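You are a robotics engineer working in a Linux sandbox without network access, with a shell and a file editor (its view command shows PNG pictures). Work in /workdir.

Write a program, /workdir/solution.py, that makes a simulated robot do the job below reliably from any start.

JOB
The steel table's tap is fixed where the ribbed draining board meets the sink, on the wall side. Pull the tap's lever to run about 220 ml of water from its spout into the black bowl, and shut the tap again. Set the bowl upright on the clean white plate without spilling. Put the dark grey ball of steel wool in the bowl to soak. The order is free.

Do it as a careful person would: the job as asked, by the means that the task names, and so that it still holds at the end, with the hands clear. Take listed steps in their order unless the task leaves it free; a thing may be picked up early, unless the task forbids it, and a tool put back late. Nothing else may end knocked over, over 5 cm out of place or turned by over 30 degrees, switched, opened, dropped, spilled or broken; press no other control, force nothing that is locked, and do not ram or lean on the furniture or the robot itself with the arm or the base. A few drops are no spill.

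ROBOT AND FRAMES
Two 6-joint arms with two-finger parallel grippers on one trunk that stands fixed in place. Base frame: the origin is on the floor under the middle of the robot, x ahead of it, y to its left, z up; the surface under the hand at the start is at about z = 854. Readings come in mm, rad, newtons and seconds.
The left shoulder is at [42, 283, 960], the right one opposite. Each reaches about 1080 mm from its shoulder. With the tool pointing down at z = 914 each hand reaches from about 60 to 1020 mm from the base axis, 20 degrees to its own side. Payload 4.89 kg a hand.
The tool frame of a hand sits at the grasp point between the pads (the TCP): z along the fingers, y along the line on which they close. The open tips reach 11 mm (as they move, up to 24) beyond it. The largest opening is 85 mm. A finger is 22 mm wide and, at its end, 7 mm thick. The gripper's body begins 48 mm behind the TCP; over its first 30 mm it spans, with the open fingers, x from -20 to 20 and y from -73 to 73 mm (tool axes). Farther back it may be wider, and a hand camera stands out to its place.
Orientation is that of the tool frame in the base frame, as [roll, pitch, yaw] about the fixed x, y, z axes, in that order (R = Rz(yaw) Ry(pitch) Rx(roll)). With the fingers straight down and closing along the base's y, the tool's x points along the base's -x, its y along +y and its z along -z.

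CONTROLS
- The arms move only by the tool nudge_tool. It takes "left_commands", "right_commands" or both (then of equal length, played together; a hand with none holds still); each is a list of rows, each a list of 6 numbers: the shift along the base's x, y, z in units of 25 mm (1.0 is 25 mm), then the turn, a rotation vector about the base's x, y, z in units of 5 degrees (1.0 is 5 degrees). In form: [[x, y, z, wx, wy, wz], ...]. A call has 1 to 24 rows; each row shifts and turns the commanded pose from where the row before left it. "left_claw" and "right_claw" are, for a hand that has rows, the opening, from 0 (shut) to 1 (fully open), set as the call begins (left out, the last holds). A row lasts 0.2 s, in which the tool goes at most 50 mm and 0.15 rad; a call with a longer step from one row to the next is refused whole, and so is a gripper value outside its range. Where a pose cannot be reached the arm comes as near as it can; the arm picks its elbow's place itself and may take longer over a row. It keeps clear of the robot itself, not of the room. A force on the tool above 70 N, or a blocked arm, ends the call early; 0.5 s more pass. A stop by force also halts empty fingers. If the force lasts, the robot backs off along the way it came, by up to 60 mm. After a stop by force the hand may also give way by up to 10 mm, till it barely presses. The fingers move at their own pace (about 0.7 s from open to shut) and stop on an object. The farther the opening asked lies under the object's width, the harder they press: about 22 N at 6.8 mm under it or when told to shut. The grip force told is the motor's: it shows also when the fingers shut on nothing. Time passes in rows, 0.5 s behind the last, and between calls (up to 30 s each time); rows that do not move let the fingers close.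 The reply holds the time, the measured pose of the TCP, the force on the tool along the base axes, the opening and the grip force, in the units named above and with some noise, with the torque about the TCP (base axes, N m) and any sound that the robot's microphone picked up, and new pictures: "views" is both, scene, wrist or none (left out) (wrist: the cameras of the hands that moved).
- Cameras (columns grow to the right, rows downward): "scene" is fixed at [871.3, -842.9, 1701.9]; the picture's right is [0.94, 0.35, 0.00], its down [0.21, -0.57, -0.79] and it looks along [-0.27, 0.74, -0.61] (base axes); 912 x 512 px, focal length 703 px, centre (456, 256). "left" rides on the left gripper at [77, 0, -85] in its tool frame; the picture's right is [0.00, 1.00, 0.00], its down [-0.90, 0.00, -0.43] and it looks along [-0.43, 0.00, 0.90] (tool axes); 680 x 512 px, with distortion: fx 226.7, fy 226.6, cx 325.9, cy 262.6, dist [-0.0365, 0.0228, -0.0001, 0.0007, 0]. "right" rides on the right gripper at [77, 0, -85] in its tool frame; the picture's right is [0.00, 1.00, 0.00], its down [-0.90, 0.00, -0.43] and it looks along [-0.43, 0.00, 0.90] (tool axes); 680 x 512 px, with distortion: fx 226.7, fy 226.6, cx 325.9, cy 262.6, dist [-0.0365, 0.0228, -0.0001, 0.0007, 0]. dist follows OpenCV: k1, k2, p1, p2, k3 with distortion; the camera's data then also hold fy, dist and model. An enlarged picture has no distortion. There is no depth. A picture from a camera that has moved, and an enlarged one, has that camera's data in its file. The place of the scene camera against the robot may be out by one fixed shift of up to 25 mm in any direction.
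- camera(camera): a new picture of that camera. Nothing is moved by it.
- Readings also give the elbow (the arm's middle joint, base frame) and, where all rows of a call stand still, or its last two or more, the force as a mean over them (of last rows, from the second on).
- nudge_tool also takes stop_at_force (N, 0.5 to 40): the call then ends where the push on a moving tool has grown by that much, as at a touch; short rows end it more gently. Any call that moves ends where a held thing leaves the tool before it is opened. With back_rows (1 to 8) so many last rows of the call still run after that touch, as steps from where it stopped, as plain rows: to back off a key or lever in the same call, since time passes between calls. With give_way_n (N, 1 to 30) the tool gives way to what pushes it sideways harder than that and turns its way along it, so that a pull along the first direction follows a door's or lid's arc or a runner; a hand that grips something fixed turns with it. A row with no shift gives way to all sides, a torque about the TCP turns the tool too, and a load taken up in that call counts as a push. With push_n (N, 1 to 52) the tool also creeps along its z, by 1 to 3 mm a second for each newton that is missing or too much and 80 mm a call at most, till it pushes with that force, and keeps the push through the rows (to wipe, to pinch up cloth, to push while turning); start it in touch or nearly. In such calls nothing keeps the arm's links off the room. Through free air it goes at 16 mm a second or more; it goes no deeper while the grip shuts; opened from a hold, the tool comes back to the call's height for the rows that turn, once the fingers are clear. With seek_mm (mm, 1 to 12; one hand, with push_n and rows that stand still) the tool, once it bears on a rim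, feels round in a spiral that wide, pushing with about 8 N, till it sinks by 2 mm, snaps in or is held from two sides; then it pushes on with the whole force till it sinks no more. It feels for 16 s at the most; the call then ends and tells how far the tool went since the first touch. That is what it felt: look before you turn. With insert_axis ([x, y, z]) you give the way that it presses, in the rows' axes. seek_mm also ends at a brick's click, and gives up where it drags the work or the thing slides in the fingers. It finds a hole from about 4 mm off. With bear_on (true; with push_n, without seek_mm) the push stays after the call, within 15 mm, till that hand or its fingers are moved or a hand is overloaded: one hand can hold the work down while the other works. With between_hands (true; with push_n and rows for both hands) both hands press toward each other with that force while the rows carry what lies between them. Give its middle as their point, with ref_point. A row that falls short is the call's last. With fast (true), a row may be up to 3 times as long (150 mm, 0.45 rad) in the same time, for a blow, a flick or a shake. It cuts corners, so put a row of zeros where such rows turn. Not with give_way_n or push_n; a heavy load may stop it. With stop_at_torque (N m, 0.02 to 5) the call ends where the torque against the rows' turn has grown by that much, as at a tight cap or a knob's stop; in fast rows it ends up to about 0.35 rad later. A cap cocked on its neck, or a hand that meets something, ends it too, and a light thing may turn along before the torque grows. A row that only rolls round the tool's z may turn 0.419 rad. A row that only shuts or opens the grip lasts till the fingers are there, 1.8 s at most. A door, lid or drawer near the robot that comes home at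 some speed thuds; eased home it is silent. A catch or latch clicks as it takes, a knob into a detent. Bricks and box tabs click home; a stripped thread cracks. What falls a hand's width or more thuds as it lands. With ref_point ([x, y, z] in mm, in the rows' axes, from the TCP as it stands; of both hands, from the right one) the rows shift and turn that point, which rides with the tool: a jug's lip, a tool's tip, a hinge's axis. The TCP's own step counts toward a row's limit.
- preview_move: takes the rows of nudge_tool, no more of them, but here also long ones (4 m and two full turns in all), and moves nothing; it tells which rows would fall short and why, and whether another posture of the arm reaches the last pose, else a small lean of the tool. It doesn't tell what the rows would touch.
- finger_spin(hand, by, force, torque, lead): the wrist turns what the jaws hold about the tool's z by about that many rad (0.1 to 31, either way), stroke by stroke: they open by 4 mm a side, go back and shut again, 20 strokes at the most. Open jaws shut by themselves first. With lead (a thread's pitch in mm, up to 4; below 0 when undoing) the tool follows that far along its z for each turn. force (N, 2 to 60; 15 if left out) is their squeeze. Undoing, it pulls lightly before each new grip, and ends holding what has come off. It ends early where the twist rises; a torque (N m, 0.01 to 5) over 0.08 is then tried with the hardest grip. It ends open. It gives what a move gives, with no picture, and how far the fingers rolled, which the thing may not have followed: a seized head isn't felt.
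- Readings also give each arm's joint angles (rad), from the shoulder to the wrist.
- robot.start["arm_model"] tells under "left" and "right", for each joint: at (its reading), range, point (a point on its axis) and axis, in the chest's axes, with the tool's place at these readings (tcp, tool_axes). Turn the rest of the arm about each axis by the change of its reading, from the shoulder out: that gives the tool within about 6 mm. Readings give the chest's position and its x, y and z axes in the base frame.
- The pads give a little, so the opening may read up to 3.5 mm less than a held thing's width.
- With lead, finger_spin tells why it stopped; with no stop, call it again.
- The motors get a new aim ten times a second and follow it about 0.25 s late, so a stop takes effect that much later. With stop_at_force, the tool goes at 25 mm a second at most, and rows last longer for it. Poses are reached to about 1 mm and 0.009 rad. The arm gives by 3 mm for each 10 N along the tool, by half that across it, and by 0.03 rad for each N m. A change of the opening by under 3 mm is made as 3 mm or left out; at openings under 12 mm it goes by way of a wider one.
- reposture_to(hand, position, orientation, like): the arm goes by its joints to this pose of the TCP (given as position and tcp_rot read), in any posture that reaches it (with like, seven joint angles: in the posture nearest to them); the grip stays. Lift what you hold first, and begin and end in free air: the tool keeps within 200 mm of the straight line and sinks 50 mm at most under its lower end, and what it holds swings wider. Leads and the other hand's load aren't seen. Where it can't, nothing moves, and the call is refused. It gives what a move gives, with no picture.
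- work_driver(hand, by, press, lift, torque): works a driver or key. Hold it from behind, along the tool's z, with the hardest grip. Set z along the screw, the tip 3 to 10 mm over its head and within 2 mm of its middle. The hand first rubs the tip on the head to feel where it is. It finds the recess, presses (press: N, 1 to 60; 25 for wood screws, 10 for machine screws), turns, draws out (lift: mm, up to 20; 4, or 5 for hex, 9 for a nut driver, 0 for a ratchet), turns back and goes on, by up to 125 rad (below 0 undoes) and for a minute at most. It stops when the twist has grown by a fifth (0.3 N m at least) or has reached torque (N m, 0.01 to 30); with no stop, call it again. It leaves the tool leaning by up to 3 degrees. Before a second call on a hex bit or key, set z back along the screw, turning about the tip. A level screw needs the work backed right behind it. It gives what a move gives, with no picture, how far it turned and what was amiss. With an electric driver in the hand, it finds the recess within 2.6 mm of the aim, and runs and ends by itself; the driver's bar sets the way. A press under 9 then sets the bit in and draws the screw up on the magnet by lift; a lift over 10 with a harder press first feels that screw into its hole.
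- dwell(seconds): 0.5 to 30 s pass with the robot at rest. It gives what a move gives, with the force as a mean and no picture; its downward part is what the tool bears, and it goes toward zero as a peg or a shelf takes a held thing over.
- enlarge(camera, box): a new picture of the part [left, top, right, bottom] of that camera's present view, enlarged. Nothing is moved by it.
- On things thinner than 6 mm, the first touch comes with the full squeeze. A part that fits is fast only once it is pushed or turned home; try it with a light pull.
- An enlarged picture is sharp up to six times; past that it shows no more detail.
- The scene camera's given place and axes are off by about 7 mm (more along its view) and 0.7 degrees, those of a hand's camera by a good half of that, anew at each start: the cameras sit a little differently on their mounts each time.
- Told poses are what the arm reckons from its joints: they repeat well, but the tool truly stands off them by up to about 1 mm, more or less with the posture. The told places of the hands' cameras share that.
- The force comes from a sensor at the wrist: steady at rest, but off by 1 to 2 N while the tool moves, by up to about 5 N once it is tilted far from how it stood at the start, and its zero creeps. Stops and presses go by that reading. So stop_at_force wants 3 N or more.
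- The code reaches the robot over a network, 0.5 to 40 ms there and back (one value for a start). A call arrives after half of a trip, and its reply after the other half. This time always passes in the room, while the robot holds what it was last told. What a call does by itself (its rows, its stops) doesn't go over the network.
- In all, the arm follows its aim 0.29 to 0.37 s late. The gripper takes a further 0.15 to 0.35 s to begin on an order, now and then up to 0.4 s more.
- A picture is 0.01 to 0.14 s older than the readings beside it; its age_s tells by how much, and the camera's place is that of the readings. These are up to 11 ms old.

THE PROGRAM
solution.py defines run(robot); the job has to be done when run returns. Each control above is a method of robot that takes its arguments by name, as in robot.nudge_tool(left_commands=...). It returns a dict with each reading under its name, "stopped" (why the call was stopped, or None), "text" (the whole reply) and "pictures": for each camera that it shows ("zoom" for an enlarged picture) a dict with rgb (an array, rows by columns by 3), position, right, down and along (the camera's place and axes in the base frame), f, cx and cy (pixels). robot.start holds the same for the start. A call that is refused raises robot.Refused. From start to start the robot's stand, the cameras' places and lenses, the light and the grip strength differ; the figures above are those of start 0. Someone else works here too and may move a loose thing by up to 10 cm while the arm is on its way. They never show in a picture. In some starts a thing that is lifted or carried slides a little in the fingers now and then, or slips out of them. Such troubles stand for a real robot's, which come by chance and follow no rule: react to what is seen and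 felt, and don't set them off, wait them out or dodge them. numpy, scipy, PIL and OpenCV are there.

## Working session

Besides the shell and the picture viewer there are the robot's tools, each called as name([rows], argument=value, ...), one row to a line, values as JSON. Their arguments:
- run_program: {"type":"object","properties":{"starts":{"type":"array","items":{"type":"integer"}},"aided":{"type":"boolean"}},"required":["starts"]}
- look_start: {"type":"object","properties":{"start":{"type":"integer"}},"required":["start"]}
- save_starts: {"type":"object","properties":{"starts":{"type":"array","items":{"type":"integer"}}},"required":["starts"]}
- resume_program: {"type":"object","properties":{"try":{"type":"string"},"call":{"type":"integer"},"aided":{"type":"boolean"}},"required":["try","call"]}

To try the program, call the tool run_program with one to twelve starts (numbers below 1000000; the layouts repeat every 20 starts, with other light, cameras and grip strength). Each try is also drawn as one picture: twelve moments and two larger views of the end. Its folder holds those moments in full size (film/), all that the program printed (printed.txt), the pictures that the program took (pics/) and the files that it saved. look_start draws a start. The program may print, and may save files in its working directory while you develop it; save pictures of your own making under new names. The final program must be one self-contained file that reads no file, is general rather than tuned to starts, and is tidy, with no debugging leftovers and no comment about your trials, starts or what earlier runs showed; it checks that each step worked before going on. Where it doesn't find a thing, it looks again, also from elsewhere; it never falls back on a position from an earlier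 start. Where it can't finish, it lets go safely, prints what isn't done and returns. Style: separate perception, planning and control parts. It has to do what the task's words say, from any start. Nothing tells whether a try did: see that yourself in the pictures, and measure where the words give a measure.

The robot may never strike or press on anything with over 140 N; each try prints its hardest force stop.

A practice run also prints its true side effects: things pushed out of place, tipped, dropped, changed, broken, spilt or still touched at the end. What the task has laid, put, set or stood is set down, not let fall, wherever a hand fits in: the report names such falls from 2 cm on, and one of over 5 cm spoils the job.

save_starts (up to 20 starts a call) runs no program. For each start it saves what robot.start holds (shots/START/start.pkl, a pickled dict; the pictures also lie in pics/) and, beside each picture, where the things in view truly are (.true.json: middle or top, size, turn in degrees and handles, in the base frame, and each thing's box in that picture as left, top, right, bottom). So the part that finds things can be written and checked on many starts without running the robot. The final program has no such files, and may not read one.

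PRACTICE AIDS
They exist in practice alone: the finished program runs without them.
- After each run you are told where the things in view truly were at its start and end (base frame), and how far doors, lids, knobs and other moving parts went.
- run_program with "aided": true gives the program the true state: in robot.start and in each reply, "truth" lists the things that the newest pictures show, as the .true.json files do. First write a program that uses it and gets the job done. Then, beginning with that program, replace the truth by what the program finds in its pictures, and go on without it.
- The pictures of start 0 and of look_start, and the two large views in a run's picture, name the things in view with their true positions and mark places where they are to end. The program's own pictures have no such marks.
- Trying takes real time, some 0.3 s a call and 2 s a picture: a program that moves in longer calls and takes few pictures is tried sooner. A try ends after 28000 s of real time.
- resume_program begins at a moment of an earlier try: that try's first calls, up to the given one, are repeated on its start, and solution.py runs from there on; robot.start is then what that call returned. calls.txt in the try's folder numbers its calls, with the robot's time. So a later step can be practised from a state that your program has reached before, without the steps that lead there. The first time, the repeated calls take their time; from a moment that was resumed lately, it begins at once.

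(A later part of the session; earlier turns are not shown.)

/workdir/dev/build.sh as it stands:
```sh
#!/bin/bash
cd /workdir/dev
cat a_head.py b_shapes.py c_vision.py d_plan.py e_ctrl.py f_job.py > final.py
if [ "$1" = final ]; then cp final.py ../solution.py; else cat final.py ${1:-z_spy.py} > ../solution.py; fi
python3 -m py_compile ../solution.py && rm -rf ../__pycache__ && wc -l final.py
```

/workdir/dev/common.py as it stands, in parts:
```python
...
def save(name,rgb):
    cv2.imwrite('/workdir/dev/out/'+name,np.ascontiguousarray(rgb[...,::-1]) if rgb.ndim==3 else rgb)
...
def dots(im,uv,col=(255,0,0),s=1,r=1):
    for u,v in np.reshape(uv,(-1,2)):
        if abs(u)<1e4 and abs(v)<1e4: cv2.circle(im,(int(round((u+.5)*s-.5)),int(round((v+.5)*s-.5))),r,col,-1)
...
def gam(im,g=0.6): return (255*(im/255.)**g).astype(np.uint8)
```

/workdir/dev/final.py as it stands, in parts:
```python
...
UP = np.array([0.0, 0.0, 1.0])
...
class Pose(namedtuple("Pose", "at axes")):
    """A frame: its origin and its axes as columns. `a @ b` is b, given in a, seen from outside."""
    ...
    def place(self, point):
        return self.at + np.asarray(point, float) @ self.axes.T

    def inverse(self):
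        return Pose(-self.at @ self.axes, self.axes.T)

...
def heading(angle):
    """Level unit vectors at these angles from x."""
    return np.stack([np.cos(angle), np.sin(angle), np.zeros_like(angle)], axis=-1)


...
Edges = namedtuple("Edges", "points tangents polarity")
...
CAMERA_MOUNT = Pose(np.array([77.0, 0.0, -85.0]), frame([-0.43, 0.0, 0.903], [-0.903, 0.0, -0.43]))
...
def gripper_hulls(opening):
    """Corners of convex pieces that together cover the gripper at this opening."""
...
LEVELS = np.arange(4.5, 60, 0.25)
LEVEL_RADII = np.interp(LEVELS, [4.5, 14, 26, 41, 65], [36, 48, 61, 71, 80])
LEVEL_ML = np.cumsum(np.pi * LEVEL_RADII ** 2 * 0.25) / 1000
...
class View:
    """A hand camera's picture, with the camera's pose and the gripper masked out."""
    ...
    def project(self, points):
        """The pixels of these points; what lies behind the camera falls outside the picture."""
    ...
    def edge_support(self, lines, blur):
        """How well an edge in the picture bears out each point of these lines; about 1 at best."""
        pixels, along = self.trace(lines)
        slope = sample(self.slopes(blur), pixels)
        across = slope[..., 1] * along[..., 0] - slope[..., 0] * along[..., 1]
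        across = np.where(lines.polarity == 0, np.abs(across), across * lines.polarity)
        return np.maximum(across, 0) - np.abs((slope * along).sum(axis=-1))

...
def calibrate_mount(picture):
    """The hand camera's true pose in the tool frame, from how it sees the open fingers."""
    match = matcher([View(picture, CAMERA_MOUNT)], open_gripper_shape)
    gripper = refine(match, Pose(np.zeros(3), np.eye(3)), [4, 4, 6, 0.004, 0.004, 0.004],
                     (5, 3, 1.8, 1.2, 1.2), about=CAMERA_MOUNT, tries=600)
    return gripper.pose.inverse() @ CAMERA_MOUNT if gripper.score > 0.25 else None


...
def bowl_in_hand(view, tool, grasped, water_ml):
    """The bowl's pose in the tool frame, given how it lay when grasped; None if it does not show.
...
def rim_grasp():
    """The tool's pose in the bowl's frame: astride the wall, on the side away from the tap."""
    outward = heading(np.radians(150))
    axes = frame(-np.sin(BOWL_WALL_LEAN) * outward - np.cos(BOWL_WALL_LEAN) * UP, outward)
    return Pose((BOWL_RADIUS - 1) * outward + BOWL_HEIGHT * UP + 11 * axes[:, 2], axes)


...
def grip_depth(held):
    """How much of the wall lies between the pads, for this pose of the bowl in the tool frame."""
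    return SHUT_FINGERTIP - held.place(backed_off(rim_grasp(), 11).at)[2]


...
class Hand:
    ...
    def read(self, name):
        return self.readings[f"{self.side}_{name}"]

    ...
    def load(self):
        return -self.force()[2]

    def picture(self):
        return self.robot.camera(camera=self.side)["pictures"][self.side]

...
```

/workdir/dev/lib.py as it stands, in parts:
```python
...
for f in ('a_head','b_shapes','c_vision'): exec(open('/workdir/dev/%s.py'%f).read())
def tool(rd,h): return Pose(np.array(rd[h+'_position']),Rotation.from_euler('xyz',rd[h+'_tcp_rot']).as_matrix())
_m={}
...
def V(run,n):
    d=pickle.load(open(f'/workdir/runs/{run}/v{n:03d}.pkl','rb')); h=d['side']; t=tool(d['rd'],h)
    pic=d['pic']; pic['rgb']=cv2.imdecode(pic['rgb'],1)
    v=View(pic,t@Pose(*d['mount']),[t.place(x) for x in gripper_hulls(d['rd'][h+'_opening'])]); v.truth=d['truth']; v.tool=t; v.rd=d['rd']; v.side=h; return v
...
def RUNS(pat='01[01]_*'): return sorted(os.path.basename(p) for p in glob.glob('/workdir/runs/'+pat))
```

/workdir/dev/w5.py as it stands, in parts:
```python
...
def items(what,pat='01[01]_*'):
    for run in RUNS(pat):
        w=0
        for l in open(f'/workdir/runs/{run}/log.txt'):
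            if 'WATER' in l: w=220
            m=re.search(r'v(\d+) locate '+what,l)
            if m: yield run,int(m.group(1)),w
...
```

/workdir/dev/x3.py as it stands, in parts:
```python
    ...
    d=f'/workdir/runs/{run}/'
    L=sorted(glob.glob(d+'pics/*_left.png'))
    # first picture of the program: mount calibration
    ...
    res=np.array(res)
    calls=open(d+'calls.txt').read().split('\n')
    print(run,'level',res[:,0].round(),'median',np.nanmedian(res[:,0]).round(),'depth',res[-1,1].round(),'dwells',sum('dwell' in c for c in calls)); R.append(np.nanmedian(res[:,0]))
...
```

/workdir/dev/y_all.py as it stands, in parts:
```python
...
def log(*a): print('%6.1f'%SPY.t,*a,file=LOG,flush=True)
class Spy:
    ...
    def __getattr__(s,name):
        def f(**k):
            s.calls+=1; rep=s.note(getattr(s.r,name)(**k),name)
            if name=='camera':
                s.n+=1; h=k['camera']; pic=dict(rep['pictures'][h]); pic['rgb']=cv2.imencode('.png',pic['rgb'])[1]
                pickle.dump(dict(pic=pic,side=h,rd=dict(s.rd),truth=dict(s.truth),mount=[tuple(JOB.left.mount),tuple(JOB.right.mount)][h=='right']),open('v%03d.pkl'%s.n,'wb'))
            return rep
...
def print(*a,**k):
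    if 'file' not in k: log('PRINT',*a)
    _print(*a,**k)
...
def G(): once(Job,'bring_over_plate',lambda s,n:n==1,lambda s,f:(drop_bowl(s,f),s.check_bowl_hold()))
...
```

run_program(starts=[25,29], aided=true)

```text
start 25: the program ran to its end; ended at 211 s after 161 calls; force stops 0; side effects: none; picture: runs/017_start25/film.png
truly, at the start (base frame, mm): plastic bowl middle [660.0, -50.0, 887.0], turned -90.0 degrees; side plate middle [790.0, -190.0, 864.0], turned -90.0 degrees; steel scourer middle [570.0, -240.0, 871.0], turned -90.0 degrees; plastic scraper middle [664.0, -372.0, 864.0], turned -74.0 degrees; paint flake middle [579.0, -162.0, 856.0], turned -69.0 degrees; spray button middle [734.0, 187.0, 1018.0], slid to -0.0 (shut 0.0, open 3.0); paint flake middle [642.0, -166.0, 861.0], turned -16.0 degrees; spray spout middle [821.0, 119.0, 1171.0], turned to -0.0 degrees (shut 0.0, open 75.0); small ladle middle [713.0, -405.0, 883.0], turned -72.0 degrees; paint flake middle [581.0, -68.0, 853.0], turned -94.0 degrees; large ladle middle [774.0, -427.0, 891.0], turned -72.0 degrees; spray head middle [980.0, -385.0, 1013.0], turned -90.0 degrees
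truly, at the end (base frame, mm): plastic bowl middle [789.0, -192.0, 893.0], turned -87.0 degrees; side plate middle [790.0, -190.0, 864.0], turned -90.0 degrees; steel scourer middle [788.0, -194.0, 900.0], turned -91.0 degrees; small ladle middle [713.0, -405.0, 883.0], turned -72.0 degrees; plastic scraper middle [664.0, -372.0, 864.0], turned -74.0 degrees; spray button middle [734.0, 187.0, 1018.0], slid to -0.0 (shut 0.0, open 3.0); large ladle middle [774.0, -427.0, 891.0], turned -72.0 degrees; spray head middle [980.0, -385.0, 1013.0], turned -90.0 degrees; spray bottle middle [980.0, -374.0, 983.0], turned -90.0 degrees; spray spout middle [821.0, 119.0, 1171.0], turned to -0.0 degrees (shut 0.0, open 75.0); paint flake middle [642.0, -166.0, 861.0], turned -16.0 degrees; paint flake middle [579.0, -162.0, 856.0], turned -69.0 degrees; paint flake middle [581.0, -68.0, 853.0], turned -94.0 degrees; tap lever middle [855.0, 36.0, 949.0], turned to -0.0 degrees (shut 0.0, open 24.0)
truly, parts that move: spray button slides from 0 (shut) to 3 (open) mm: -0 at the start, -0 to -0 on the way, -0 at the end; spray spout turns from 0 (shut) to 75 (open) degrees: -0 at the start, -0 to -0 on the way, -0 at the end; tap lever turns from 0 (shut) to 24 (open) degrees: -0 at the start, -0 to 6.9 on the way, -0 at the end; spray trigger turns from 0 (shut) to 20 (open) degrees: -0 at the start, -0 to -0 on the way, -0 at the end
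water 220 flow 18.0
Done.

start 29: the program ran to its end; ended at 215 s after 169 calls; force stops 0; side effects: none; picture: runs/017_start29/film.png
truly, at the start (base frame, mm): plastic bowl middle [710.0, -100.0, 887.0], turned -90.0 degrees; side plate middle [840.0, -240.0, 864.0], turned -90.0 degrees; steel scourer middle [620.0, -290.0, 871.0], turned -90.0 degrees; paint flake middle [629.0, -212.0, 856.0], turned -69.0 degrees; paint flake middle [692.0, -216.0, 861.0], turned -16.0 degrees; plastic scraper middle [714.0, -422.0, 864.0], turned -74.0 degrees; small ladle middle [763.0, -455.0, 883.0], turned -72.0 degrees
truly, at the end (base frame, mm): plastic bowl middle [838.0, -240.0, 893.0], turned -89.0 degrees; side plate middle [840.0, -240.0, 864.0], turned -90.0 degrees; steel scourer middle [835.0, -241.0, 902.0], turned -91.0 degrees; small ladle middle [763.0, -455.0, 883.0], turned -72.0 degrees; plastic scraper middle [714.0, -422.0, 864.0], turned -74.0 degrees; spray button middle [784.0, 137.0, 1018.0], slid to -0.0 (shut 0.0, open 3.0); large ladle middle [824.0, -477.0, 891.0], turned -72.0 degrees; spray head middle [1030.0, -435.0, 1013.0], turned -90.0 degrees; spray trigger middle [1030.0, -455.0, 1121.0], turned to -0.0 degrees (shut 0.0, open 20.0); spray bottle middle [1030.0, -424.0, 983.0], turned -90.0 degrees; spray spout middle [871.0, 69.0, 1171.0], turned to -0.0 degrees (shut 0.0, open 75.0); paint flake middle [692.0, -216.0, 861.0], turned -16.0 degrees; paint flake middle [629.0, -212.0, 856.0], turned -69.0 degrees; paint flake middle [631.0, -118.0, 853.0], turned -94.0 degrees; tap lever middle [905.0, -14.0, 949.0], turned to -0.0 degrees (shut 0.0, open 24.0)
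truly, parts that move: spray button slides from 0 (shut) to 3 (open) mm: -0 at the start, -0 to -0 on the way, -0 at the end; spray spout turns from 0 (shut) to 75 (open) degrees: -0 at the start, -0 to -0 on the way, -0 at the end; tap lever turns from 0 (shut) to 24 (open) degrees: -0 at the start, -0 to 7 on the way, -0 at the end; spray trigger turns from 0 (shut) to 20 (open) degrees: -0 at the start, -0 to -0 on the way, -0 at the end
water 220 flow 16.4
Done.
```

```bash
cd /workdir/dev && cat > x4.py <<'E'
from lib import *
import json
from PIL import Image
def pic(path):
    j=json.load(open(path[:-4]+'.json')); j['rgb']=np.array(Image.open(path).convert('RGB'))
    cam=Pose(np.array(j['position']),Rotation.from_matrix(np.column_stack([j['right'],j['down'],j['along']])).as_matrix())
    return j,cam
run=sys.argv[1]; d=f'/workdir/runs/{run}/'
L=sorted(glob.glob(d+'pics/*_left.png'))
mount=None
for p in L[:3]:
    j,cam=pic(p); mount=calibrate_mount(j) or mount
calls=[c.split() for c in open(d+'calls.txt').read().strip().split('\n')]
cams=[c for c in calls if c[-1]=='camera']
allp=sorted(glob.glob(d+'pics/*.png')); print(len(allp),len(cams),[os.path.basename(p) for p in allp[:6]])
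when=dict(zip(allp[len(allp)-len(cams):],cams))
tiles=[]
for p in L[5:]:
    j,cam=pic(p); t=cam@CAMERA_MOUNT.inverse()
    v=View(j,t@mount,[t.place(x) for x in gripper_hulls(2.8)])
    h=bowl_in_hand(v,t,rim_grasp().inverse(),200)
    if h is None: continue
    b=t@h
    outward = heading(np.linspace(0, 2 * np.pi, 90, endpoint=False))
    shores = b.place(LEVELS[:, None] * UP)[:, None] + LEVEL_RADII[:, None, None] * outward
    sc = v.edge_support(Edges(shores, np.cross(UP, outward), -1), 1.2).mean(axis=1)
    print(os.path.basename(p),when.get(p,[0,0])[:2],b.at.round(),'ml',LEVEL_ML[sc.argmax()].round(),'score %.2f'%sc.max(),'depth %.0f'%grip_depth(h))
    im=gam(j['rgb'],.6).copy(); dots(im,v.project(shores[sc.argmax()])[::5],(0,255,0),1,1); tiles.append(im[180:440,50:350])
tiles=tiles[-18:]
while len(tiles)%6: tiles.append(tiles[0]*0)
Image.fromarray(np.vstack([np.hstack(tiles[i:i+6]) for i in range(0,len(tiles),6)])).save('out/x4.png')
E
python3 x4.py 016_start25; sed -n 50,70p ../runs/016_start25/calls.txt | tr '\n' ';'; echo; grep -E "water seen|left force|lever|WATER" ../runs/017_start25/log.txt | cut -c1-100 | head -50
```

```text
60 57 ['000_left.png', '000_right.png', '000_scene.png', '002_left.png', '004_right.png', '007_left.png']
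030_left.png ['24', '44.9'] [663. -49. 855.] ml 273.0 score 0.03 depth 36
033_left.png ['26', '48.0'] [664. -46. 858.] ml 213.0 score 0.04 depth 38
035_left.png ['28', '50.0'] [665. -47. 894.] ml 3.0 score 0.06 depth 35
037_left.png ['30', '51.9'] [625. -49. 895.] ml 1.0 score 0.08 depth 36
040_left.png ['32', '54.3'] [626.  28. 892.] ml 2.0 score 0.06 depth 33
042_left.png ['34', '56.9'] [626. 106. 894.] ml 1.0 score 0.06 depth 31
045_left.png ['36', '59.4'] [625. 186. 895.] ml 1.0 score 0.07 depth 32
047_left.png ['38', '61.1'] [624. 187. 883.] ml 201.0 score 0.04 depth 34
049_left.png ['40', '63.5'] [687. 186. 880.] ml 1.0 score 0.08 depth 32
052_left.png ['42', '65.8'] [749. 188. 883.] ml 220.0 score 0.06 depth 35
064_left.png ['52', '82.4'] [749. 187. 882.] ml 1.0 score 0.10 depth 35
066_left.png ['54', '83.5'] [749. 188. 883.] ml 19.0 score 0.31 depth 36
069_left.png ['56', '84.6'] [749. 187. 882.] ml 37.0 score 0.34 depth 35
071_left.png ['58', '85.7'] [749. 188. 883.] ml 46.0 score 0.24 depth 36
073_left.png ['60', '86.8'] [749. 187. 882.] ml 72.0 score 0.25 depth 34
075_left.png ['62', '87.9'] [749. 187. 882.] ml 91.0 score 0.19 depth 35
077_left.png ['64', '89.0'] [750. 186. 881.] ml 107.0 score 0.21 depth 33
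080_left.png ['66', '90.1'] [750. 186. 881.] ml 121.0 score 0.19 depth 33
089_left.png ['74', '98.1'] [750. 185. 879.] ml 165.0 score 0.20 depth 31
091_left.png ['76', '99.6'] [749. 186. 880.] ml 167.0 score 0.22 depth 32
102_left.png ['85', '108.1'] [750. 186. 879.] ml 185.0 score 0.26 depth 32
104_left.png ['87', '109.6'] [749. 186. 880.] ml 182.0 score 0.27 depth 33
116_left.png ['97', '124.6'] [688. 186. 878.] ml 179.0 score 0.24 depth 33
118_left.png ['99', '127.0'] [626. 188. 880.] ml 188.0 score 0.22 depth 31
121_left.png ['101', '128.6'] [626. 189. 894.] ml 176.0 score 0.22 depth 32
123_left.png ['103', '131.1'] [625. 109. 895.] ml 182.0 score 0.23 depth 33
125_left.png ['105', '133.6'] [627.  29. 892.] ml 188.0 score 0.26 depth 28
128_left.png ['107', '136.3'] [625. -50. 896.] ml 185.0 score 0.22 depth 26
131_left.png ['110', '138.9'] [681. -98. 893.] ml 185.0 score 0.19 depth 25
133_left.png ['112', '141.2'] [ 738. -146.  894.] ml 198.0 score 0.24 depth 23
136_left.png ['114', '143.5'] [ 791. -192.  894.] ml 176.0 score 0.21 depth 26
137_left.png ['115', '144.0'] [ 790. -194.  894.] ml 195.0 score 0.11 depth 26
140_left.png ['118', '145.9'] [ 792. -190.  875.] ml 188.0 score 0.19 depth 24
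50 81.3 s dwell;51 82.4 s nudge_tool;52 82.4 s camera;53 83.5 s dwell;54 83.5 s camera;55 84.6 s dwell;56 84.6 s camera;57 85.7 s dwell;58 85.7 s camera;59 86.8 s dwell;60 86.8 s camera;61 87.9 s dwell;62 87.9 s camera;63 89.0 s dwell;64 89.0 s camera;65 90.1 s dwell;66 90.1 s camera;67 91.2 s dwell;68 92.9 s nudge_tool;69 94.0 s dwell;70 95.0 s dwell;
  77.2 left force [-0.2, -0.23, -1.04] z 938.0
  78.2 lever 7.0 [-4.4, 0.3, -1.1] [-0.17, -0.02, -0.12] [6.1]
  78.2 v022 water seen None
  79.3 left force [-0.19, -0.19, -1.18] z 937.9
  79.3 v023 water seen 25
  80.4 left force [-0.2, -0.17, -1.37] z 937.9
  80.4 v024 water seen 41
  81.5 left force [-0.17, -0.16, -1.54] z 937.8
  81.5 v025 water seen 58
  82.6 left force [-0.15, -0.2, -1.8] z 937.7
  82.6 v026 water seen 76
  83.7 left force [-0.14, -0.19, -2.01] z 937.7
  83.7 v027 water seen 95
  84.8 left force [-0.14, -0.2, -2.18] z 937.6
  84.8 v028 water seen 114
  85.9 left force [-0.15, -0.23, -2.38] z 937.6
  85.9 v029 water seen 134
  87.0 left force [-0.16, -0.16, -2.57] z 937.5
  87.0 v030 water seen 145
  88.2 left force [-0.2, -0.18, -2.72] z 937.4
  90.3 lever -1.8 [-1.2, 3.3, 2.5] [0.01, -0.12, -0.17] [-0.0]
  91.3 left force [-0.25, -0.21, -3.34] z 937.1
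  92.3 left force [-0.18, -0.19, -3.33] z 937.1
  93.4 left force [-0.25, -0.17, -3.36] z 937.1
  94.4 left force [-0.23, -0.21, -3.33] z 937.1
  95.4 left force [-0.23, -0.15, -3.29] z 937.1
  96.8 left force [-0.27, -0.16, -3.31] z 937.1
  96.8 v032 water seen 213
  96.8 WATER 220 flow 18.01183130773708
 105.5 left force [-0.24, -0.01, -3.38] z 937.0
 106.5 left force [-0.25, 0.04, -3.4] z 937.0
 107.5 left force [-0.21, 0.03, -3.35] z 937.0
 108.5 left force [-0.15, 0.02, -3.36] z 937.0
 109.6 left force [-0.15, 0.0, -3.34] z 937.0
 133.1 left force [-0.49, 0.13, -2.62] z 933.1
 134.9 left force [-0.19, 0.48, -2.96] z 931.0
 136.8 left force [-0.28, 0.21, -3.63] z 929.2
 138.7 left force [0.4, 0.07, -3.04] z 926.8
 140.5 left force [0.19, 0.0, -3.26] z 924.8
 142.4 left force [-0.34, 0.0, -2.85] z 922.6
 144.3 left force [-0.12, 0.63, -2.54] z 920.8
 146.1 left force [-0.08, 0.87, -0.62] z 919.4
 148.0 left force [-0.91, 0.85, 2.28] z 919.1
```

View /workdir/dev/out/x4.png

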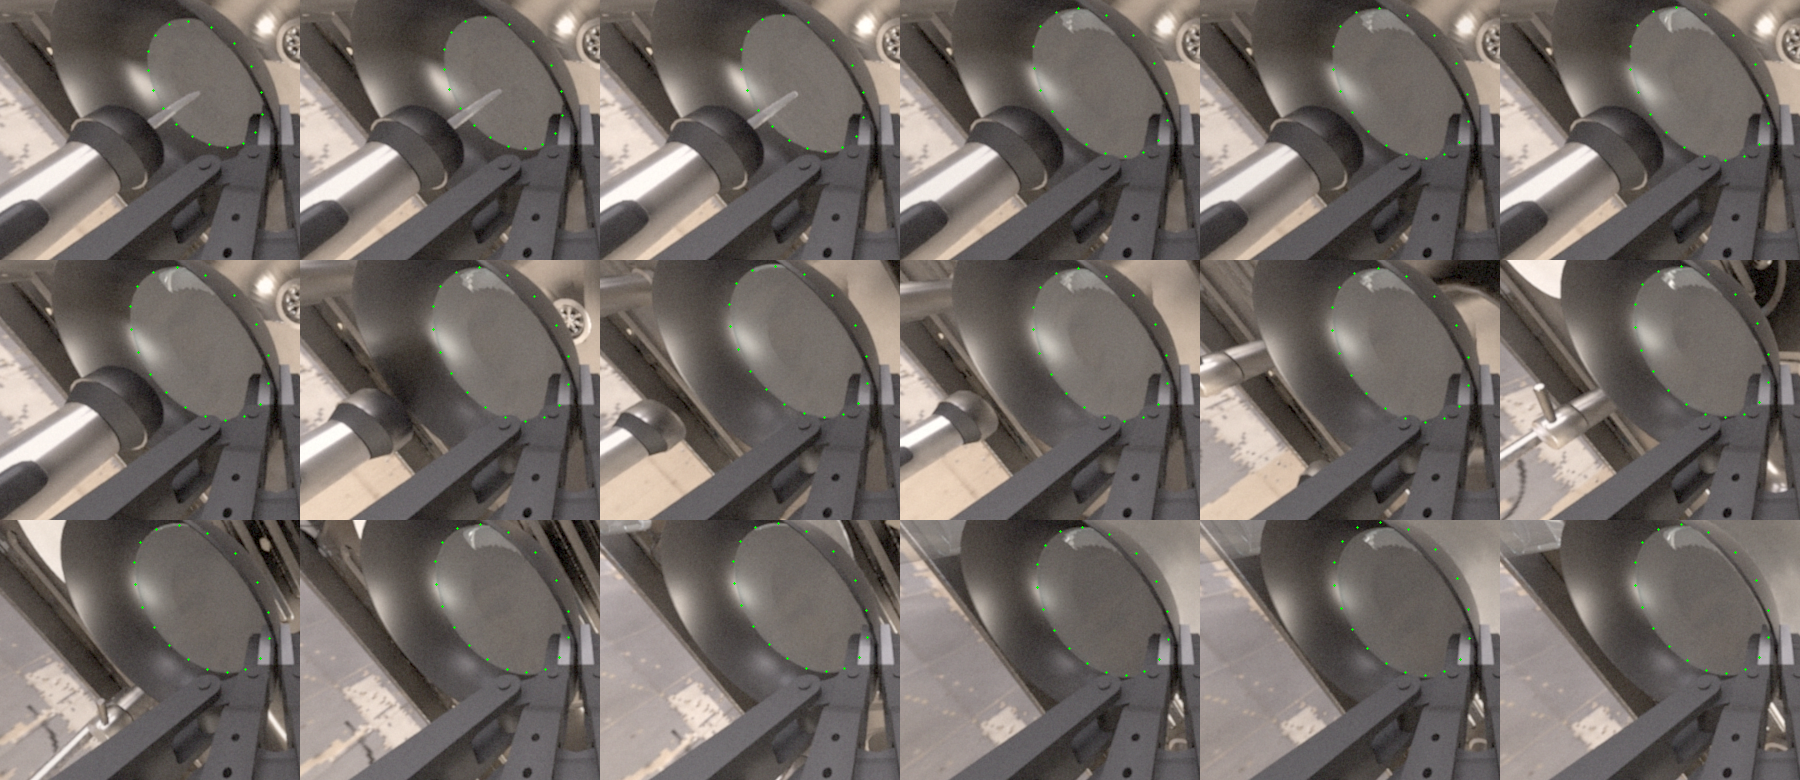

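```bash
cd /workdir && cat > solution.py <<'E'
import time
def run(robot):
    print('start', robot.start['time'], robot.start.get('left_mean force'), robot.start['left_force'])
    for i in range(9):
        robot.camera(camera='left'); time.sleep(0.03)
        r=robot.dwell(seconds=0.5); print(r['time'], r['left_mean force'], r['left_position'])
E
```

```text
(no output)
```

resume_program(try="016_start25", call=51)

```text
start 25: the program ran to its end; ended at 92 s after 18 calls; force stops 0; side effects: tap lever is still touched; black bowl is still touched; picture: runs/018_start25/film.png
truly, at the start (base frame, mm): plastic bowl middle [660.0, -50.0, 887.0], turned -90.0 degrees; side plate middle [790.0, -190.0, 864.0], turned -90.0 degrees; steel scourer middle [570.0, -240.0, 871.0], turned -90.0 degrees; plastic scraper middle [664.0, -372.0, 864.0], turned -74.0 degrees; paint flake middle [579.0, -162.0, 856.0], turned -69.0 degrees; spray button middle [734.0, 187.0, 1018.0], slid to -0.0 (shut 0.0, open 3.0); paint flake middle [642.0, -166.0, 861.0], turned -16.0 degrees; spray spout middle [821.0, 119.0, 1171.0], turned to -0.0 degrees (shut 0.0, open 75.0); small ladle middle [713.0, -405.0, 883.0], turned -72.0 degrees; paint flake middle [581.0, -68.0, 853.0], turned -94.0 degrees; large ladle middle [774.0, -427.0, 891.0], turned -72.0 degrees; spray head middle [980.0, -385.0, 1013.0], turned -90.0 degrees
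truly, at the end (base frame, mm): plastic bowl middle [747.0, 184.0, 910.0], turned -87.0 degrees; side plate middle [790.0, -190.0, 864.0], turned -90.0 degrees; steel scourer middle [570.0, -240.0, 871.0], turned -90.0 degrees; tap lever middle [856.0, 36.0, 951.0], turned to 6.3 degrees (shut 0.0, open 24.0); spray button middle [734.0, 187.0, 1018.0], slid to -0.0 (shut 0.0, open 3.0); paint flake middle [890.0, 17.0, 852.0], turned -58.0 degrees; spray spout middle [821.0, 119.0, 1171.0], turned to -0.0 degrees (shut 0.0, open 75.0); paint flake middle [642.0, -166.0, 861.0], turned -16.0 degrees; paint flake middle [579.0, -162.0, 856.0], turned -69.0 degrees; small ladle middle [713.0, -405.0, 883.0], turned -72.0 degrees; spray bottle middle [980.0, -374.0, 983.0], turned -90.0 degrees; large ladle middle [774.0, -427.0, 891.0], turned -72.0 degrees; plastic scraper middle [664.0, -372.0, 864.0], turned -74.0 degrees; spray head middle [980.0, -385.0, 1013.0], turned -90.0 degrees
truly, parts that move: spray button slides from 0 (shut) to 3 (open) mm: -0 at the start, -0 to -0 on the way, -0 at the end; spray spout turns from 0 (shut) to 75 (open) degrees: -0 at the start, -0 to -0 on the way, -0 at the end; tap lever turns from 0 (shut) to 24 (open) degrees: -0 at the start, -0 to 6.3 on the way, 6.3 at the end
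start 82.4 None [-0.3, -0.7, -1.4]
83.5 [-0.42, -0.28, -1.23] [679.2, 223.5, 936.8]
84.6 [-0.39, -0.28, -1.37] [679.2, 223.5, 936.7]
85.7 [-0.43, -0.31, -1.52] [679.2, 223.6, 936.6]
86.8 [-0.36, -0.38, -1.87] [679.1, 223.5, 937.1]
87.9 [-0.33, -0.5, -2.24] [679.1, 223.5, 937.0]
89.0 [-0.3, -0.53, -2.38] [679.1, 223.5, 937.0]
90.1 [-0.28, -0.54, -2.55] [679.1, 223.5, 936.9]
91.2 [-0.33, -0.55, -2.7] [679.2, 223.5, 936.8]
92.3 [-0.27, -0.52, -2.85] [679.2, 223.5, 936.8]
```

```bash
cd /workdir/dev && ./build.sh final >/dev/null; cat > x5.py <<'E'
from lib import *
import re
rows=[]
for run in RUNS('01[0-7]_*'):
    d=f'/workdir/runs/{run}/'
    if not os.path.exists(d+'log.txt'): continue
    L=open(d+'log.txt').read()
    lev=[(float(a),float(b),c) for a,b,c in re.findall(r' *([\d.]+) lever (\S+) .*\[(\S*)\]\n',L)]
    if len(lev)!=2 or 'WATER' not in L: continue
    ns=[(float(t),int(n),w) for t,n,w in re.findall(r'([\d.]+) v(\d+) water seen (\S+)',L[:L.find('WATER')])]
    if not ns: continue
    P=[pickle.load(open(d+'v%03d.pkl'%n,'rb')) for t,n,w in ns]
    ang=[p['truth'].get('tap lever',{}).get('now',np.nan) for p in P[:-1]]
    last=pickle.load(open(sorted(glob.glob(d+'v*.pkl'))[-1],'rb'))['truth']
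    w=(P[0]['rd']['left_mean force'][2]-P[-1]['rd']['left_mean force'][2])/.00981
    T=lev[1][0]-lev[0][0]
    print(run,'T %.1f'%T,'ang',ang[0],ang[1],ang[-1],'2.5aT %.0f'%(2.5*np.mean(ang[1:]+ang[-1:]*3)*T),'weighed %.0f'%w,'seen',ns[-1][2],'woolz',last['steel scourer']['centre'][2])
print(last['tap lever'],last['plastic bowl'])
E
python3 x5.py
```

```text
010_start8 T 13.5 ang 6.3 6.3 6.4 2.5aT 215 weighed 220 seen 233 woolz 901.0
011_start1 T 12.1 ang 6.2 6.4 6.9 2.5aT 202 weighed 228 seen 207 woolz 900.0
011_start11 T 14.7 ang 5.6 5.8 6.3 2.5aT 224 weighed 217 seen 236 woolz 901.0
011_start12 T 12.3 ang 6.1 6.5 7.6 2.5aT 225 weighed 227 seen 243 woolz 902.0
011_start4 T 12.1 ang 6.3 6.6 7.2 2.5aT 214 weighed 216 seen 239 woolz 901.0
011_start5 T 13.4 ang 5.9 6.4 6.6 2.5aT 219 weighed 226 seen 236 woolz 901.0
011_start7 T 13.9 ang 6.1 6.2 6.4 2.5aT 220 weighed 212 seen 216 woolz 901.0
011_start9 T 13.3 ang 6.6 6.6 6.6 2.5aT 219 weighed 231 seen 223 woolz 901.0
012_start10 T 10.6 ang 6.5 6.5 6.6 2.5aT 173 weighed 221 seen 223 woolz 898.0
012_start12 T 12.4 ang 6.4 6.7 7.2 2.5aT 220 weighed 221 seen 239 woolz 901.0
012_start13 T 13.0 ang 6.3 6.4 6.7 2.5aT 214 weighed 229 seen 236 woolz 901.0
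012_start14 T 13.6 ang 6.4 6.5 6.9 2.5aT 229 weighed 230 seen 246 woolz 902.0
012_start15 T 12.6 ang 6.3 6.4 6.9 2.5aT 212 weighed 221 seen 223 woolz 900.0
012_start16 T 13.8 ang 6.3 6.3 6.4 2.5aT 220 weighed 227 seen 246 woolz 901.0
012_start17 T 14.6 ang 6.1 6.0 6.0 2.5aT 219 weighed 232 seen 229 woolz 901.0
012_start18 T 11.9 ang 6.3 6.6 7.0 2.5aT 207 weighed 221 seen 216 woolz 900.0
012_start19 T 12.1 ang 6.5 6.6 7.0 2.5aT 207 weighed 217 seen 223 woolz 900.0
012_start2 T 13.2 ang 6.1 6.2 6.7 2.5aT 216 weighed 211 seen 233 woolz 901.0
012_start3 T 12.8 ang 6.1 6.1 6.3 2.5aT 199 weighed 217 seen 216 woolz 899.0
012_start6 T 14.4 ang 6.0 6.1 6.2 2.5aT 223 weighed 228 seen 239 woolz 901.0
014_start0 T 14.6 ang 6.5 6.5 6.7 2.5aT 242 weighed 229 seen 239 woolz 903.0
014_start1 T 12.0 ang 6.4 6.7 7.1 2.5aT 210 weighed 229 seen 220 woolz 901.0
014_start14 T 13.3 ang 6.3 6.3 6.6 2.5aT 216 weighed 221 seen 229 woolz 901.0
014_start18 T 14.4 ang 6.0 6.1 6.2 2.5aT 222 weighed 219 seen 226 woolz 901.0
014_start2 T 13.1 ang 5.9 6.2 6.8 2.5aT 218 weighed 216 seen 233 woolz 901.0
014_start3 T 13.9 ang 5.7 5.9 6.1 2.5aT 210 weighed 230 seen 229 woolz 900.0
015_start0 T 12.1 ang 6.8 6.9 7.2 2.5aT 215 weighed 226 seen 229 woolz 901.0
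015_start10 T 13.6 ang 6.4 6.4 6.4 2.5aT 218 weighed 219 seen 229 woolz 901.0
015_start7 T 12.9 ang 6.6 6.6 6.8 2.5aT 218 weighed 212 seen None woolz 901.0
015_start8 T 13.7 ang 6.2 6.2 6.2 2.5aT 212 weighed 219 seen 229 woolz 901.0
017_start25 T 12.1 ang 6.1 6.3 6.8 2.5aT 201 weighed 231 seen 213 woolz 900.0
017_start29 T 13.4 ang 6.6 6.8 7.0 2.5aT 233 weighed 222 seen 210 woolz 902.0
{'name': 'tap lever', 'centre': [905.0, -14.0, 949.0], 'handles': [[853.0, -48.0, 955.0]], 'moves': 'turns', 'axis': [-0.55, 0.83, 0.0], 'pivot': [918.0, -6.0, 939.0], 'now': -0.0, 'shut_open': [0.0, 24.0]} {'name': 'plastic bowl', 'centre': [838.0, -240.0, 893.0], 'size': [166.0, 166.0, 65.0], 'yaw': -89.0, 'tilt': 0, 'foot_top_z': [860.0, 925.0]}
```

```bash
cd /workdir/dev && cat > x6.py <<'E'
from lib import *
import re
D={}
for run in RUNS('01[0-7]_*'):
    d=f'/workdir/runs/{run}/'
    if not os.path.exists(d+'log.txt'): continue
    L=open(d+'log.txt').read()
    lev=[(float(a),float(b),c) for a,b,c in re.findall(r' *([\d.]+) lever (\S+) .*\[(\S*)\]\n',L)]
    if len(lev)!=2 or 'WATER' not in L: continue
    ns=[(float(t),int(n),w) for t,n,w in re.findall(r'([\d.]+) v(\d+) water seen (\S+)',L[:L.find('WATER')])]
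    if not ns: continue
    P=[pickle.load(open(d+'v%03d.pkl'%n,'rb')) for t,n,w in ns]
    ang=np.array([(t,p['truth'].get('tap lever',{}).get('now',np.nan)) for (t,n,w),p in zip(ns[:-1],P)])
    F=np.array([(float(t),-float(z),float(h)) for t,z,h in re.findall(r'([\d.]+) left force \[\S+ \S+ (\S+)\] z (\S+)',L)])
    F=F[(F[:,0]>lev[0][0]-2)&(F[:,0]<ns[-1][0]+.1)]
    last=pickle.load(open(sorted(glob.glob(d+'v*.pkl'))[-1],'rb'))['truth']
    D[run]=dict(t0=lev[0][0],t1=lev[1][0],ang=ang,F=F,ns=ns,woolz=last['steel scourer']['centre'][2])
    print(run[:3]+run[9:].rjust(3),' '.join(('|' if F[i,0]<lev[1][0]<F[i+1,0] else '')+'%d'%round(100*x) for i,x in enumerate(np.diff(F[:,1]))),'  maxdz %.1f'%np.diff(F[:,2]).max())
pickle.dump(D,open('out/pour.pkl','wb'))
A=[];S=[]
for run,d in D.items():
    F=d['F']; m=(F[:,0]>d['t0'])&(F[:,0]<d['t1']); G=F[m]
    for a,b in zip(G[:-1],G[1:]): A.append((np.interp((a[0]+b[0])/2,*d['ang'].T),(b[1]-a[1])/(b[0]-a[0])/.00981))
    S+=list(np.diff(F[F[:,0]>d['t1'],1]))
A=np.array(A); ok=np.abs(A[:,1]-2.5*A[:,0])<8
print(np.polyfit(*A[ok].T,1),(A[ok,1].sum()/A[ok,0].sum()),A[ok].mean(0),(A[ok,1]-2.5*A[ok,0]).std(),(~ok).sum(),len(A),'still',np.mean(S),np.std(S))
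E
python3 x6.py; grep -E "EVENT|water seen|held|lever" ../runs/012_start10/log.txt | sed -n 9,30p | sed -E 's/ +/ /g' | cut -c1-130
```

```text
010  8 17 19 18 18 20 19 17 18 18 17 |23 -1 2 -1 -2   maxdz 0.0
011  1 21 28 16 20 18 17 20 19 20 |32 -2 2 -2 2   maxdz 0.0
011 11 17 12 15 16 18 17 18 17 20 18 17 |8 0 -1 -1 2   maxdz 0.0
011 12 19 21 19 19 20 22 20 21 24 |20 -2 2 0 0   maxdz 0.4
011  4 14 17 20 17 20 25 20 20 16 |24 4 -1 2 -2   maxdz 0.1
011  5 20 16 16 18 13 20 17 21 19 17 |28 2 2 -1 -1   maxdz 0.0
011  7 14 15 19 16 17 15 19 15 18 18 |31 -1 -3 3 1   maxdz 0.0
011  9 17 18 17 18 18 20 20 13 18 19 |25 1 2 0 1   maxdz 0.0
012 10 19 15 21 24 21 21 29 22 |22 3 0 -1 0   maxdz 0.2
012 12 17 19 19 21 19 22 20 19 |44 -1 0 2 -3   maxdz 0.0
012 13 16 17 15 16 19 21 16 22 22 |42 4 1 3 -2   maxdz 0.1
012 14 14 16 21 7 18 21 23 14 20 23 |22 3 -4 5 2   maxdz 0.3
012 15 15 18 19 19 15 23 18 21 21 |28 0 1 1 1   maxdz 0.2
012 16 18 20 14 19 15 20 16 21 16 18 |25 -3 -2 7 3   maxdz 0.0
012 17 17 15 15 19 14 17 16 14 16 17 15 |35 1 -2 1 0   maxdz 0.0
012 18 12 19 19 21 30 17 19 21 |34 -2 -1 -4 9   maxdz 0.3
012 19 13 19 21 23 18 17 20 22 |44 3 -1 1 -2   maxdz 0.0
012  2 14 16 17 21 16 18 19 15 21 17 |15 1 2 1 -2   maxdz 0.0
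012  3 15 19 20 17 21 16 19 15 23 |29 0 -3 4 3   maxdz 0.0
012  6 16 16 16 18 17 13 17 21 18 21 |30 0 0 -3 1   maxdz 0.0
014  0 20 15 20 17 25 -2 15 19 17 19 16 20 |19 4 -2 -1 0 4   maxdz 0.0
014  1 20 16 21 18 18 21 20 24 19 |41 2 2 -1 2 2   maxdz 0.3
014 14 11 17 18 19 15 25 15 17 19 19 |39 -4 5 1 3 -2   maxdz 0.0
014 18 22 13 14 17 17 19 16 14 19 18 17 |27 -5 9 -3 -2 3   maxdz 0.1
014  2 12 14 18 21 17 18 19 15 22 16 |45 3 0 -1 -6 -1   maxdz 0.0
014  3 21 13 21 14 20 12 23 16 15 19 16 |40 -1 -3 5 -4 -1   maxdz 0.1
015  0 19 19 18 20 19 16 17 21 32 16 |31 1 0 -4 -1 -2   maxdz 0.1
015 10 19 14 19 17 18 17 17 18 17 15 16 |30 3 0 -1 -2 -2   maxdz 0.0
015  7 18 17 18 15 18 19 19 16 18 20 19 |6 3 -2 -2 3 3   maxdz 0.0
015  8 21 13 19 15 18 16 20 20 14 17 19 |24 3 -4 0 2 -2   maxdz 0.0
017 25 14 19 17 26 21 17 20 19 15 |62 -1 3 -3 -4 2   maxdz 0.0
017 29 16 14 17 15 17 15 17 20 17 21 18 |31 3 -3 2 -1 -1   maxdz 0.3
[ 2.73 -1.21] 2.5481524616556013 [ 6.56 16.71] 2.2844763430179427 7 302 still 0.002499999999999986 0.026162268359496015
 60.6 v019 held [523.7 90.5 878.2] depth 30.8 tilt 0.6 0.23/0.00 open 2.8 err [ 0.8 -0.8 1.7] tilt 1
 62.7 EVENT plastic bowl [523. 91. 909.] -> [587. 89. 904.] rel [ -1.2 -62.9 54.9] -> [ -0.5 -63. 59.5] tilt 2 open 2.8
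 62.7 v020 held [587.5 87.8 873.3] depth 25.9 tilt 1.1 0.24/0.00 open 2.8 err [ 0.8 -0.6 1.7] tilt 2
 64.9 v021 held [648.5 88.6 879.8] depth 26.1 tilt 0.4 0.19/0.00 open 2.8 err [ 1.4 -1.6 1.3] tilt 1
 81.5 lever 7.0 [1.6, -4.5, -0.7] [-0.09, 0.11, 0.3] [6.5]
 81.5 v023 water seen None
 82.5 v024 water seen 28
 83.6 v025 water seen 44
 84.7 v026 water seen 58
 85.8 v027 water seen 74
 86.8 v028 water seen 97
 87.9 v029 water seen 116
 89.0 v030 water seen 131
 90.1 v031 water seen 148
 92.1 lever -1.8 [2.3, -3.7, 2.9] [-0.1, 0.23, 0.38] [-0.0]
 97.2 v032 held [652.7 90.3 872. ] depth 18.7 tilt 1.6 0.15/0.00 open 2.8 err [ 5.3 -0.5 -4.6] tilt 1
 97.2 v033 water seen 223
 111.9 v034 held [650.3 89.7 879.8] depth 21.7 tilt 1.1 0.18/0.00 open 2.8 err [ 0.9 -0.1 3.3] tilt 3
 114.1 v035 held [587.2 88.8 877. ] depth 18.4 tilt 1.1 0.18/0.00 open 2.8 err [ 1.3 -0.7 1.5] tilt 2
 116.2 v036 held [523.9 95.7 884. ] depth 24.7 tilt 2.7 0.20/0.00 open 2.8 err [0.2 2.4 6.5] tilt 1
 117.6 v037 held [523.8 86. 873.3] depth 19.0 tilt 2.9 0.22/0.00 open 2.8 err [ 1.7 -0.7 1.8] tilt 4
 118.9 v038 held [524.9 94.7 883. ] depth 23.8 tilt 2.7 0.19/0.00 open 2.8 err [1. 1.5 5.5] tilt 1
```

```bash
cd /workdir/dev && cat > pourlib.py <<'E'
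from lib import *
import re
D=pickle.load(open('/workdir/dev/out/pour.pkl','rb'))
def vol(d,t):
    ts=np.linspace(d['t0']-.47,min(t-.15,d['t1']-.51),200); a=d['ang']
    A=np.interp(ts,*a.T)+np.maximum(ts-a[-1,0],0)*(a[-1,1]-a[-4,1])/(a[-1,0]-a[-4,0])
    return 2.55*A.mean()*(ts[-1]-ts[0])
def frames(run):
    """(n, true ml, kind) of the left pictures with the bowl in hand"""
    d=D[run]; L=open(f'/workdir/runs/{run}/log.txt').read()
    held=[(float(t),int(n)) for t,n in re.findall(r'([\d.]+) v(\d+) held \[',L)]
    pre=[n for t,n in held if t<d['t0']][-1]
    out=[(pre,0.,'pre')]+[(n,vol(d,t),'pour') for t,n,w in d['ns'][:-1]]
    post=[n for t,n in held if t>d['t1']]
    out+=[(post[0],vol(d,1e9),'post'),(d['ns'][-1][1],vol(d,1e9),'post')]+[(n,vol(d,1e9),'carry') for n in post[1:7]]
    return out
E
cat > x7.py <<'E'
from pourlib import *
from PIL import Image
for run,d in D.items():
    e=[(float(w)-vol(d,t)) if w!='None' else np.nan for t,n,w in d['ns']]
    print(run[:3]+run[9:].rjust(3),'true %.0f z %d'%(vol(d,1e9),d['woolz']),' '.join('%3.0f'%x for x in e))
T=[]
for run in ['012_start10','012_start16','015_start7','017_start29']:
    n=[f for f in frames(run) if f[2]=='post'][0][0]; v=V(run,n)
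    T.append(cv2.resize(gam(v.picture['rgb'],.6)[100:480,0:380],None,fx=1.3,fy=1.3,interpolation=cv2.INTER_CUBIC))
Image.fromarray(np.hstack(T)).save('out/x7.png')
E
python3 x7.py
```

```text
010  8 true 219 z 901 nan   4   2   2  -0  -3  -5  -3   0  -3   2  14
011  1 true 204 z 900 nan   0  -2 -10 nan nan nan nan nan nan   3
011 11 true 226 z 901 nan  -1  -4  -6 nan nan nan nan nan nan nan  -1  10
011 12 true 224 z 902 nan   2  -2  -0 nan nan nan  -2  -0  13  19
011  4 true 215 z 901 nan   6   4   2   2  -4 nan nan   4  12  24
011  5 true 221 z 901 nan  10   3   6   9   4  11   5   8  15  18  15
011  7 true 223 z 901 nan   6   1   1  -1   4   4   5   3   0  -1  -7
011  9 true 223 z 901 nan   6   5   9  10  11  11  16  15  13  17  -0
012 10 true 176 z 898 nan   6   4  -0  -3   4   5   1   0  47
012 12 true 222 z 901 nan   4  -1   2   4   5   3   4   4  17
012 13 true 217 z 901 nan  10   5   9   4   8   5  -0   7   2  19
012 14 true 231 z 902 nan   4   2   6  -2  -2  -3   1   4   2   7  15
012 15 true 214 z 900 nan   4   1   1   4   4  -1  -0  -0  -2   9
012 16 true 223 z 901 nan   7   2   6   5   7 nan nan  -3   6   7  23
012 17 true 223 z 901 nan   5   2  -0   3  -2  -3  -2   0  -1  -3   4   6
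012 18 true 208 z 900  -3   5   4   1   2   0 nan nan   1   8
012 19 true 210 z 900 nan   4   2  -1 nan   5 nan nan nan  13
012  2 true 218 z 901 nan   5   1   3  -2   1  -1   6   1  -1  11  15
012  3 true 202 z 899 nan   3   2   2   2   6   0  -0   1   1  14
012  6 true 226 z 901 nan   9  10   6   5   7   6   4   5   1   4  13
014  0 true 245 z 903 nan   3   5  -0   3   5   5 nan   9 nan   5   4  -6
014  1 true 212 z 901 nan   2  -3  -4  -7  -4 -10  -2  -9   8
014 14 true 219 z 901 nan   2   1  -2  -2   6   2  -2   0   2  10
014 18 true 226 z 901 nan   5   3  -2  -1  -4 nan   0   2  -7  -8   0
014  2 true 220 z 901 nan   6   2   3   0  -1   6   2  -1  -0  13
014  3 true 213 z 900 nan   6  -0  -0   3   5   9 nan nan   3   3  16
015  0 true 217 z 901 nan   6   3  -2 nan nan nan  -3  -3  -3  12
015 10 true 221 z 901 nan   2   1   3  -1  -0  -0  -3   2  -2  -2   8
015  7 true 221 z 901 nan   6   4   8   8  10   5   6   7   4   2 nan
015  8 true 216 z 901 nan   6   2   5   1   3   2   4   6   3  12  13
017 25 true 203 z 900 nan   3   1  -0  -0  -0   0   1  -7  10
017 29 true 236 z 902 nan   6   3   7   8   9   7   5  13   8  13 -26
```

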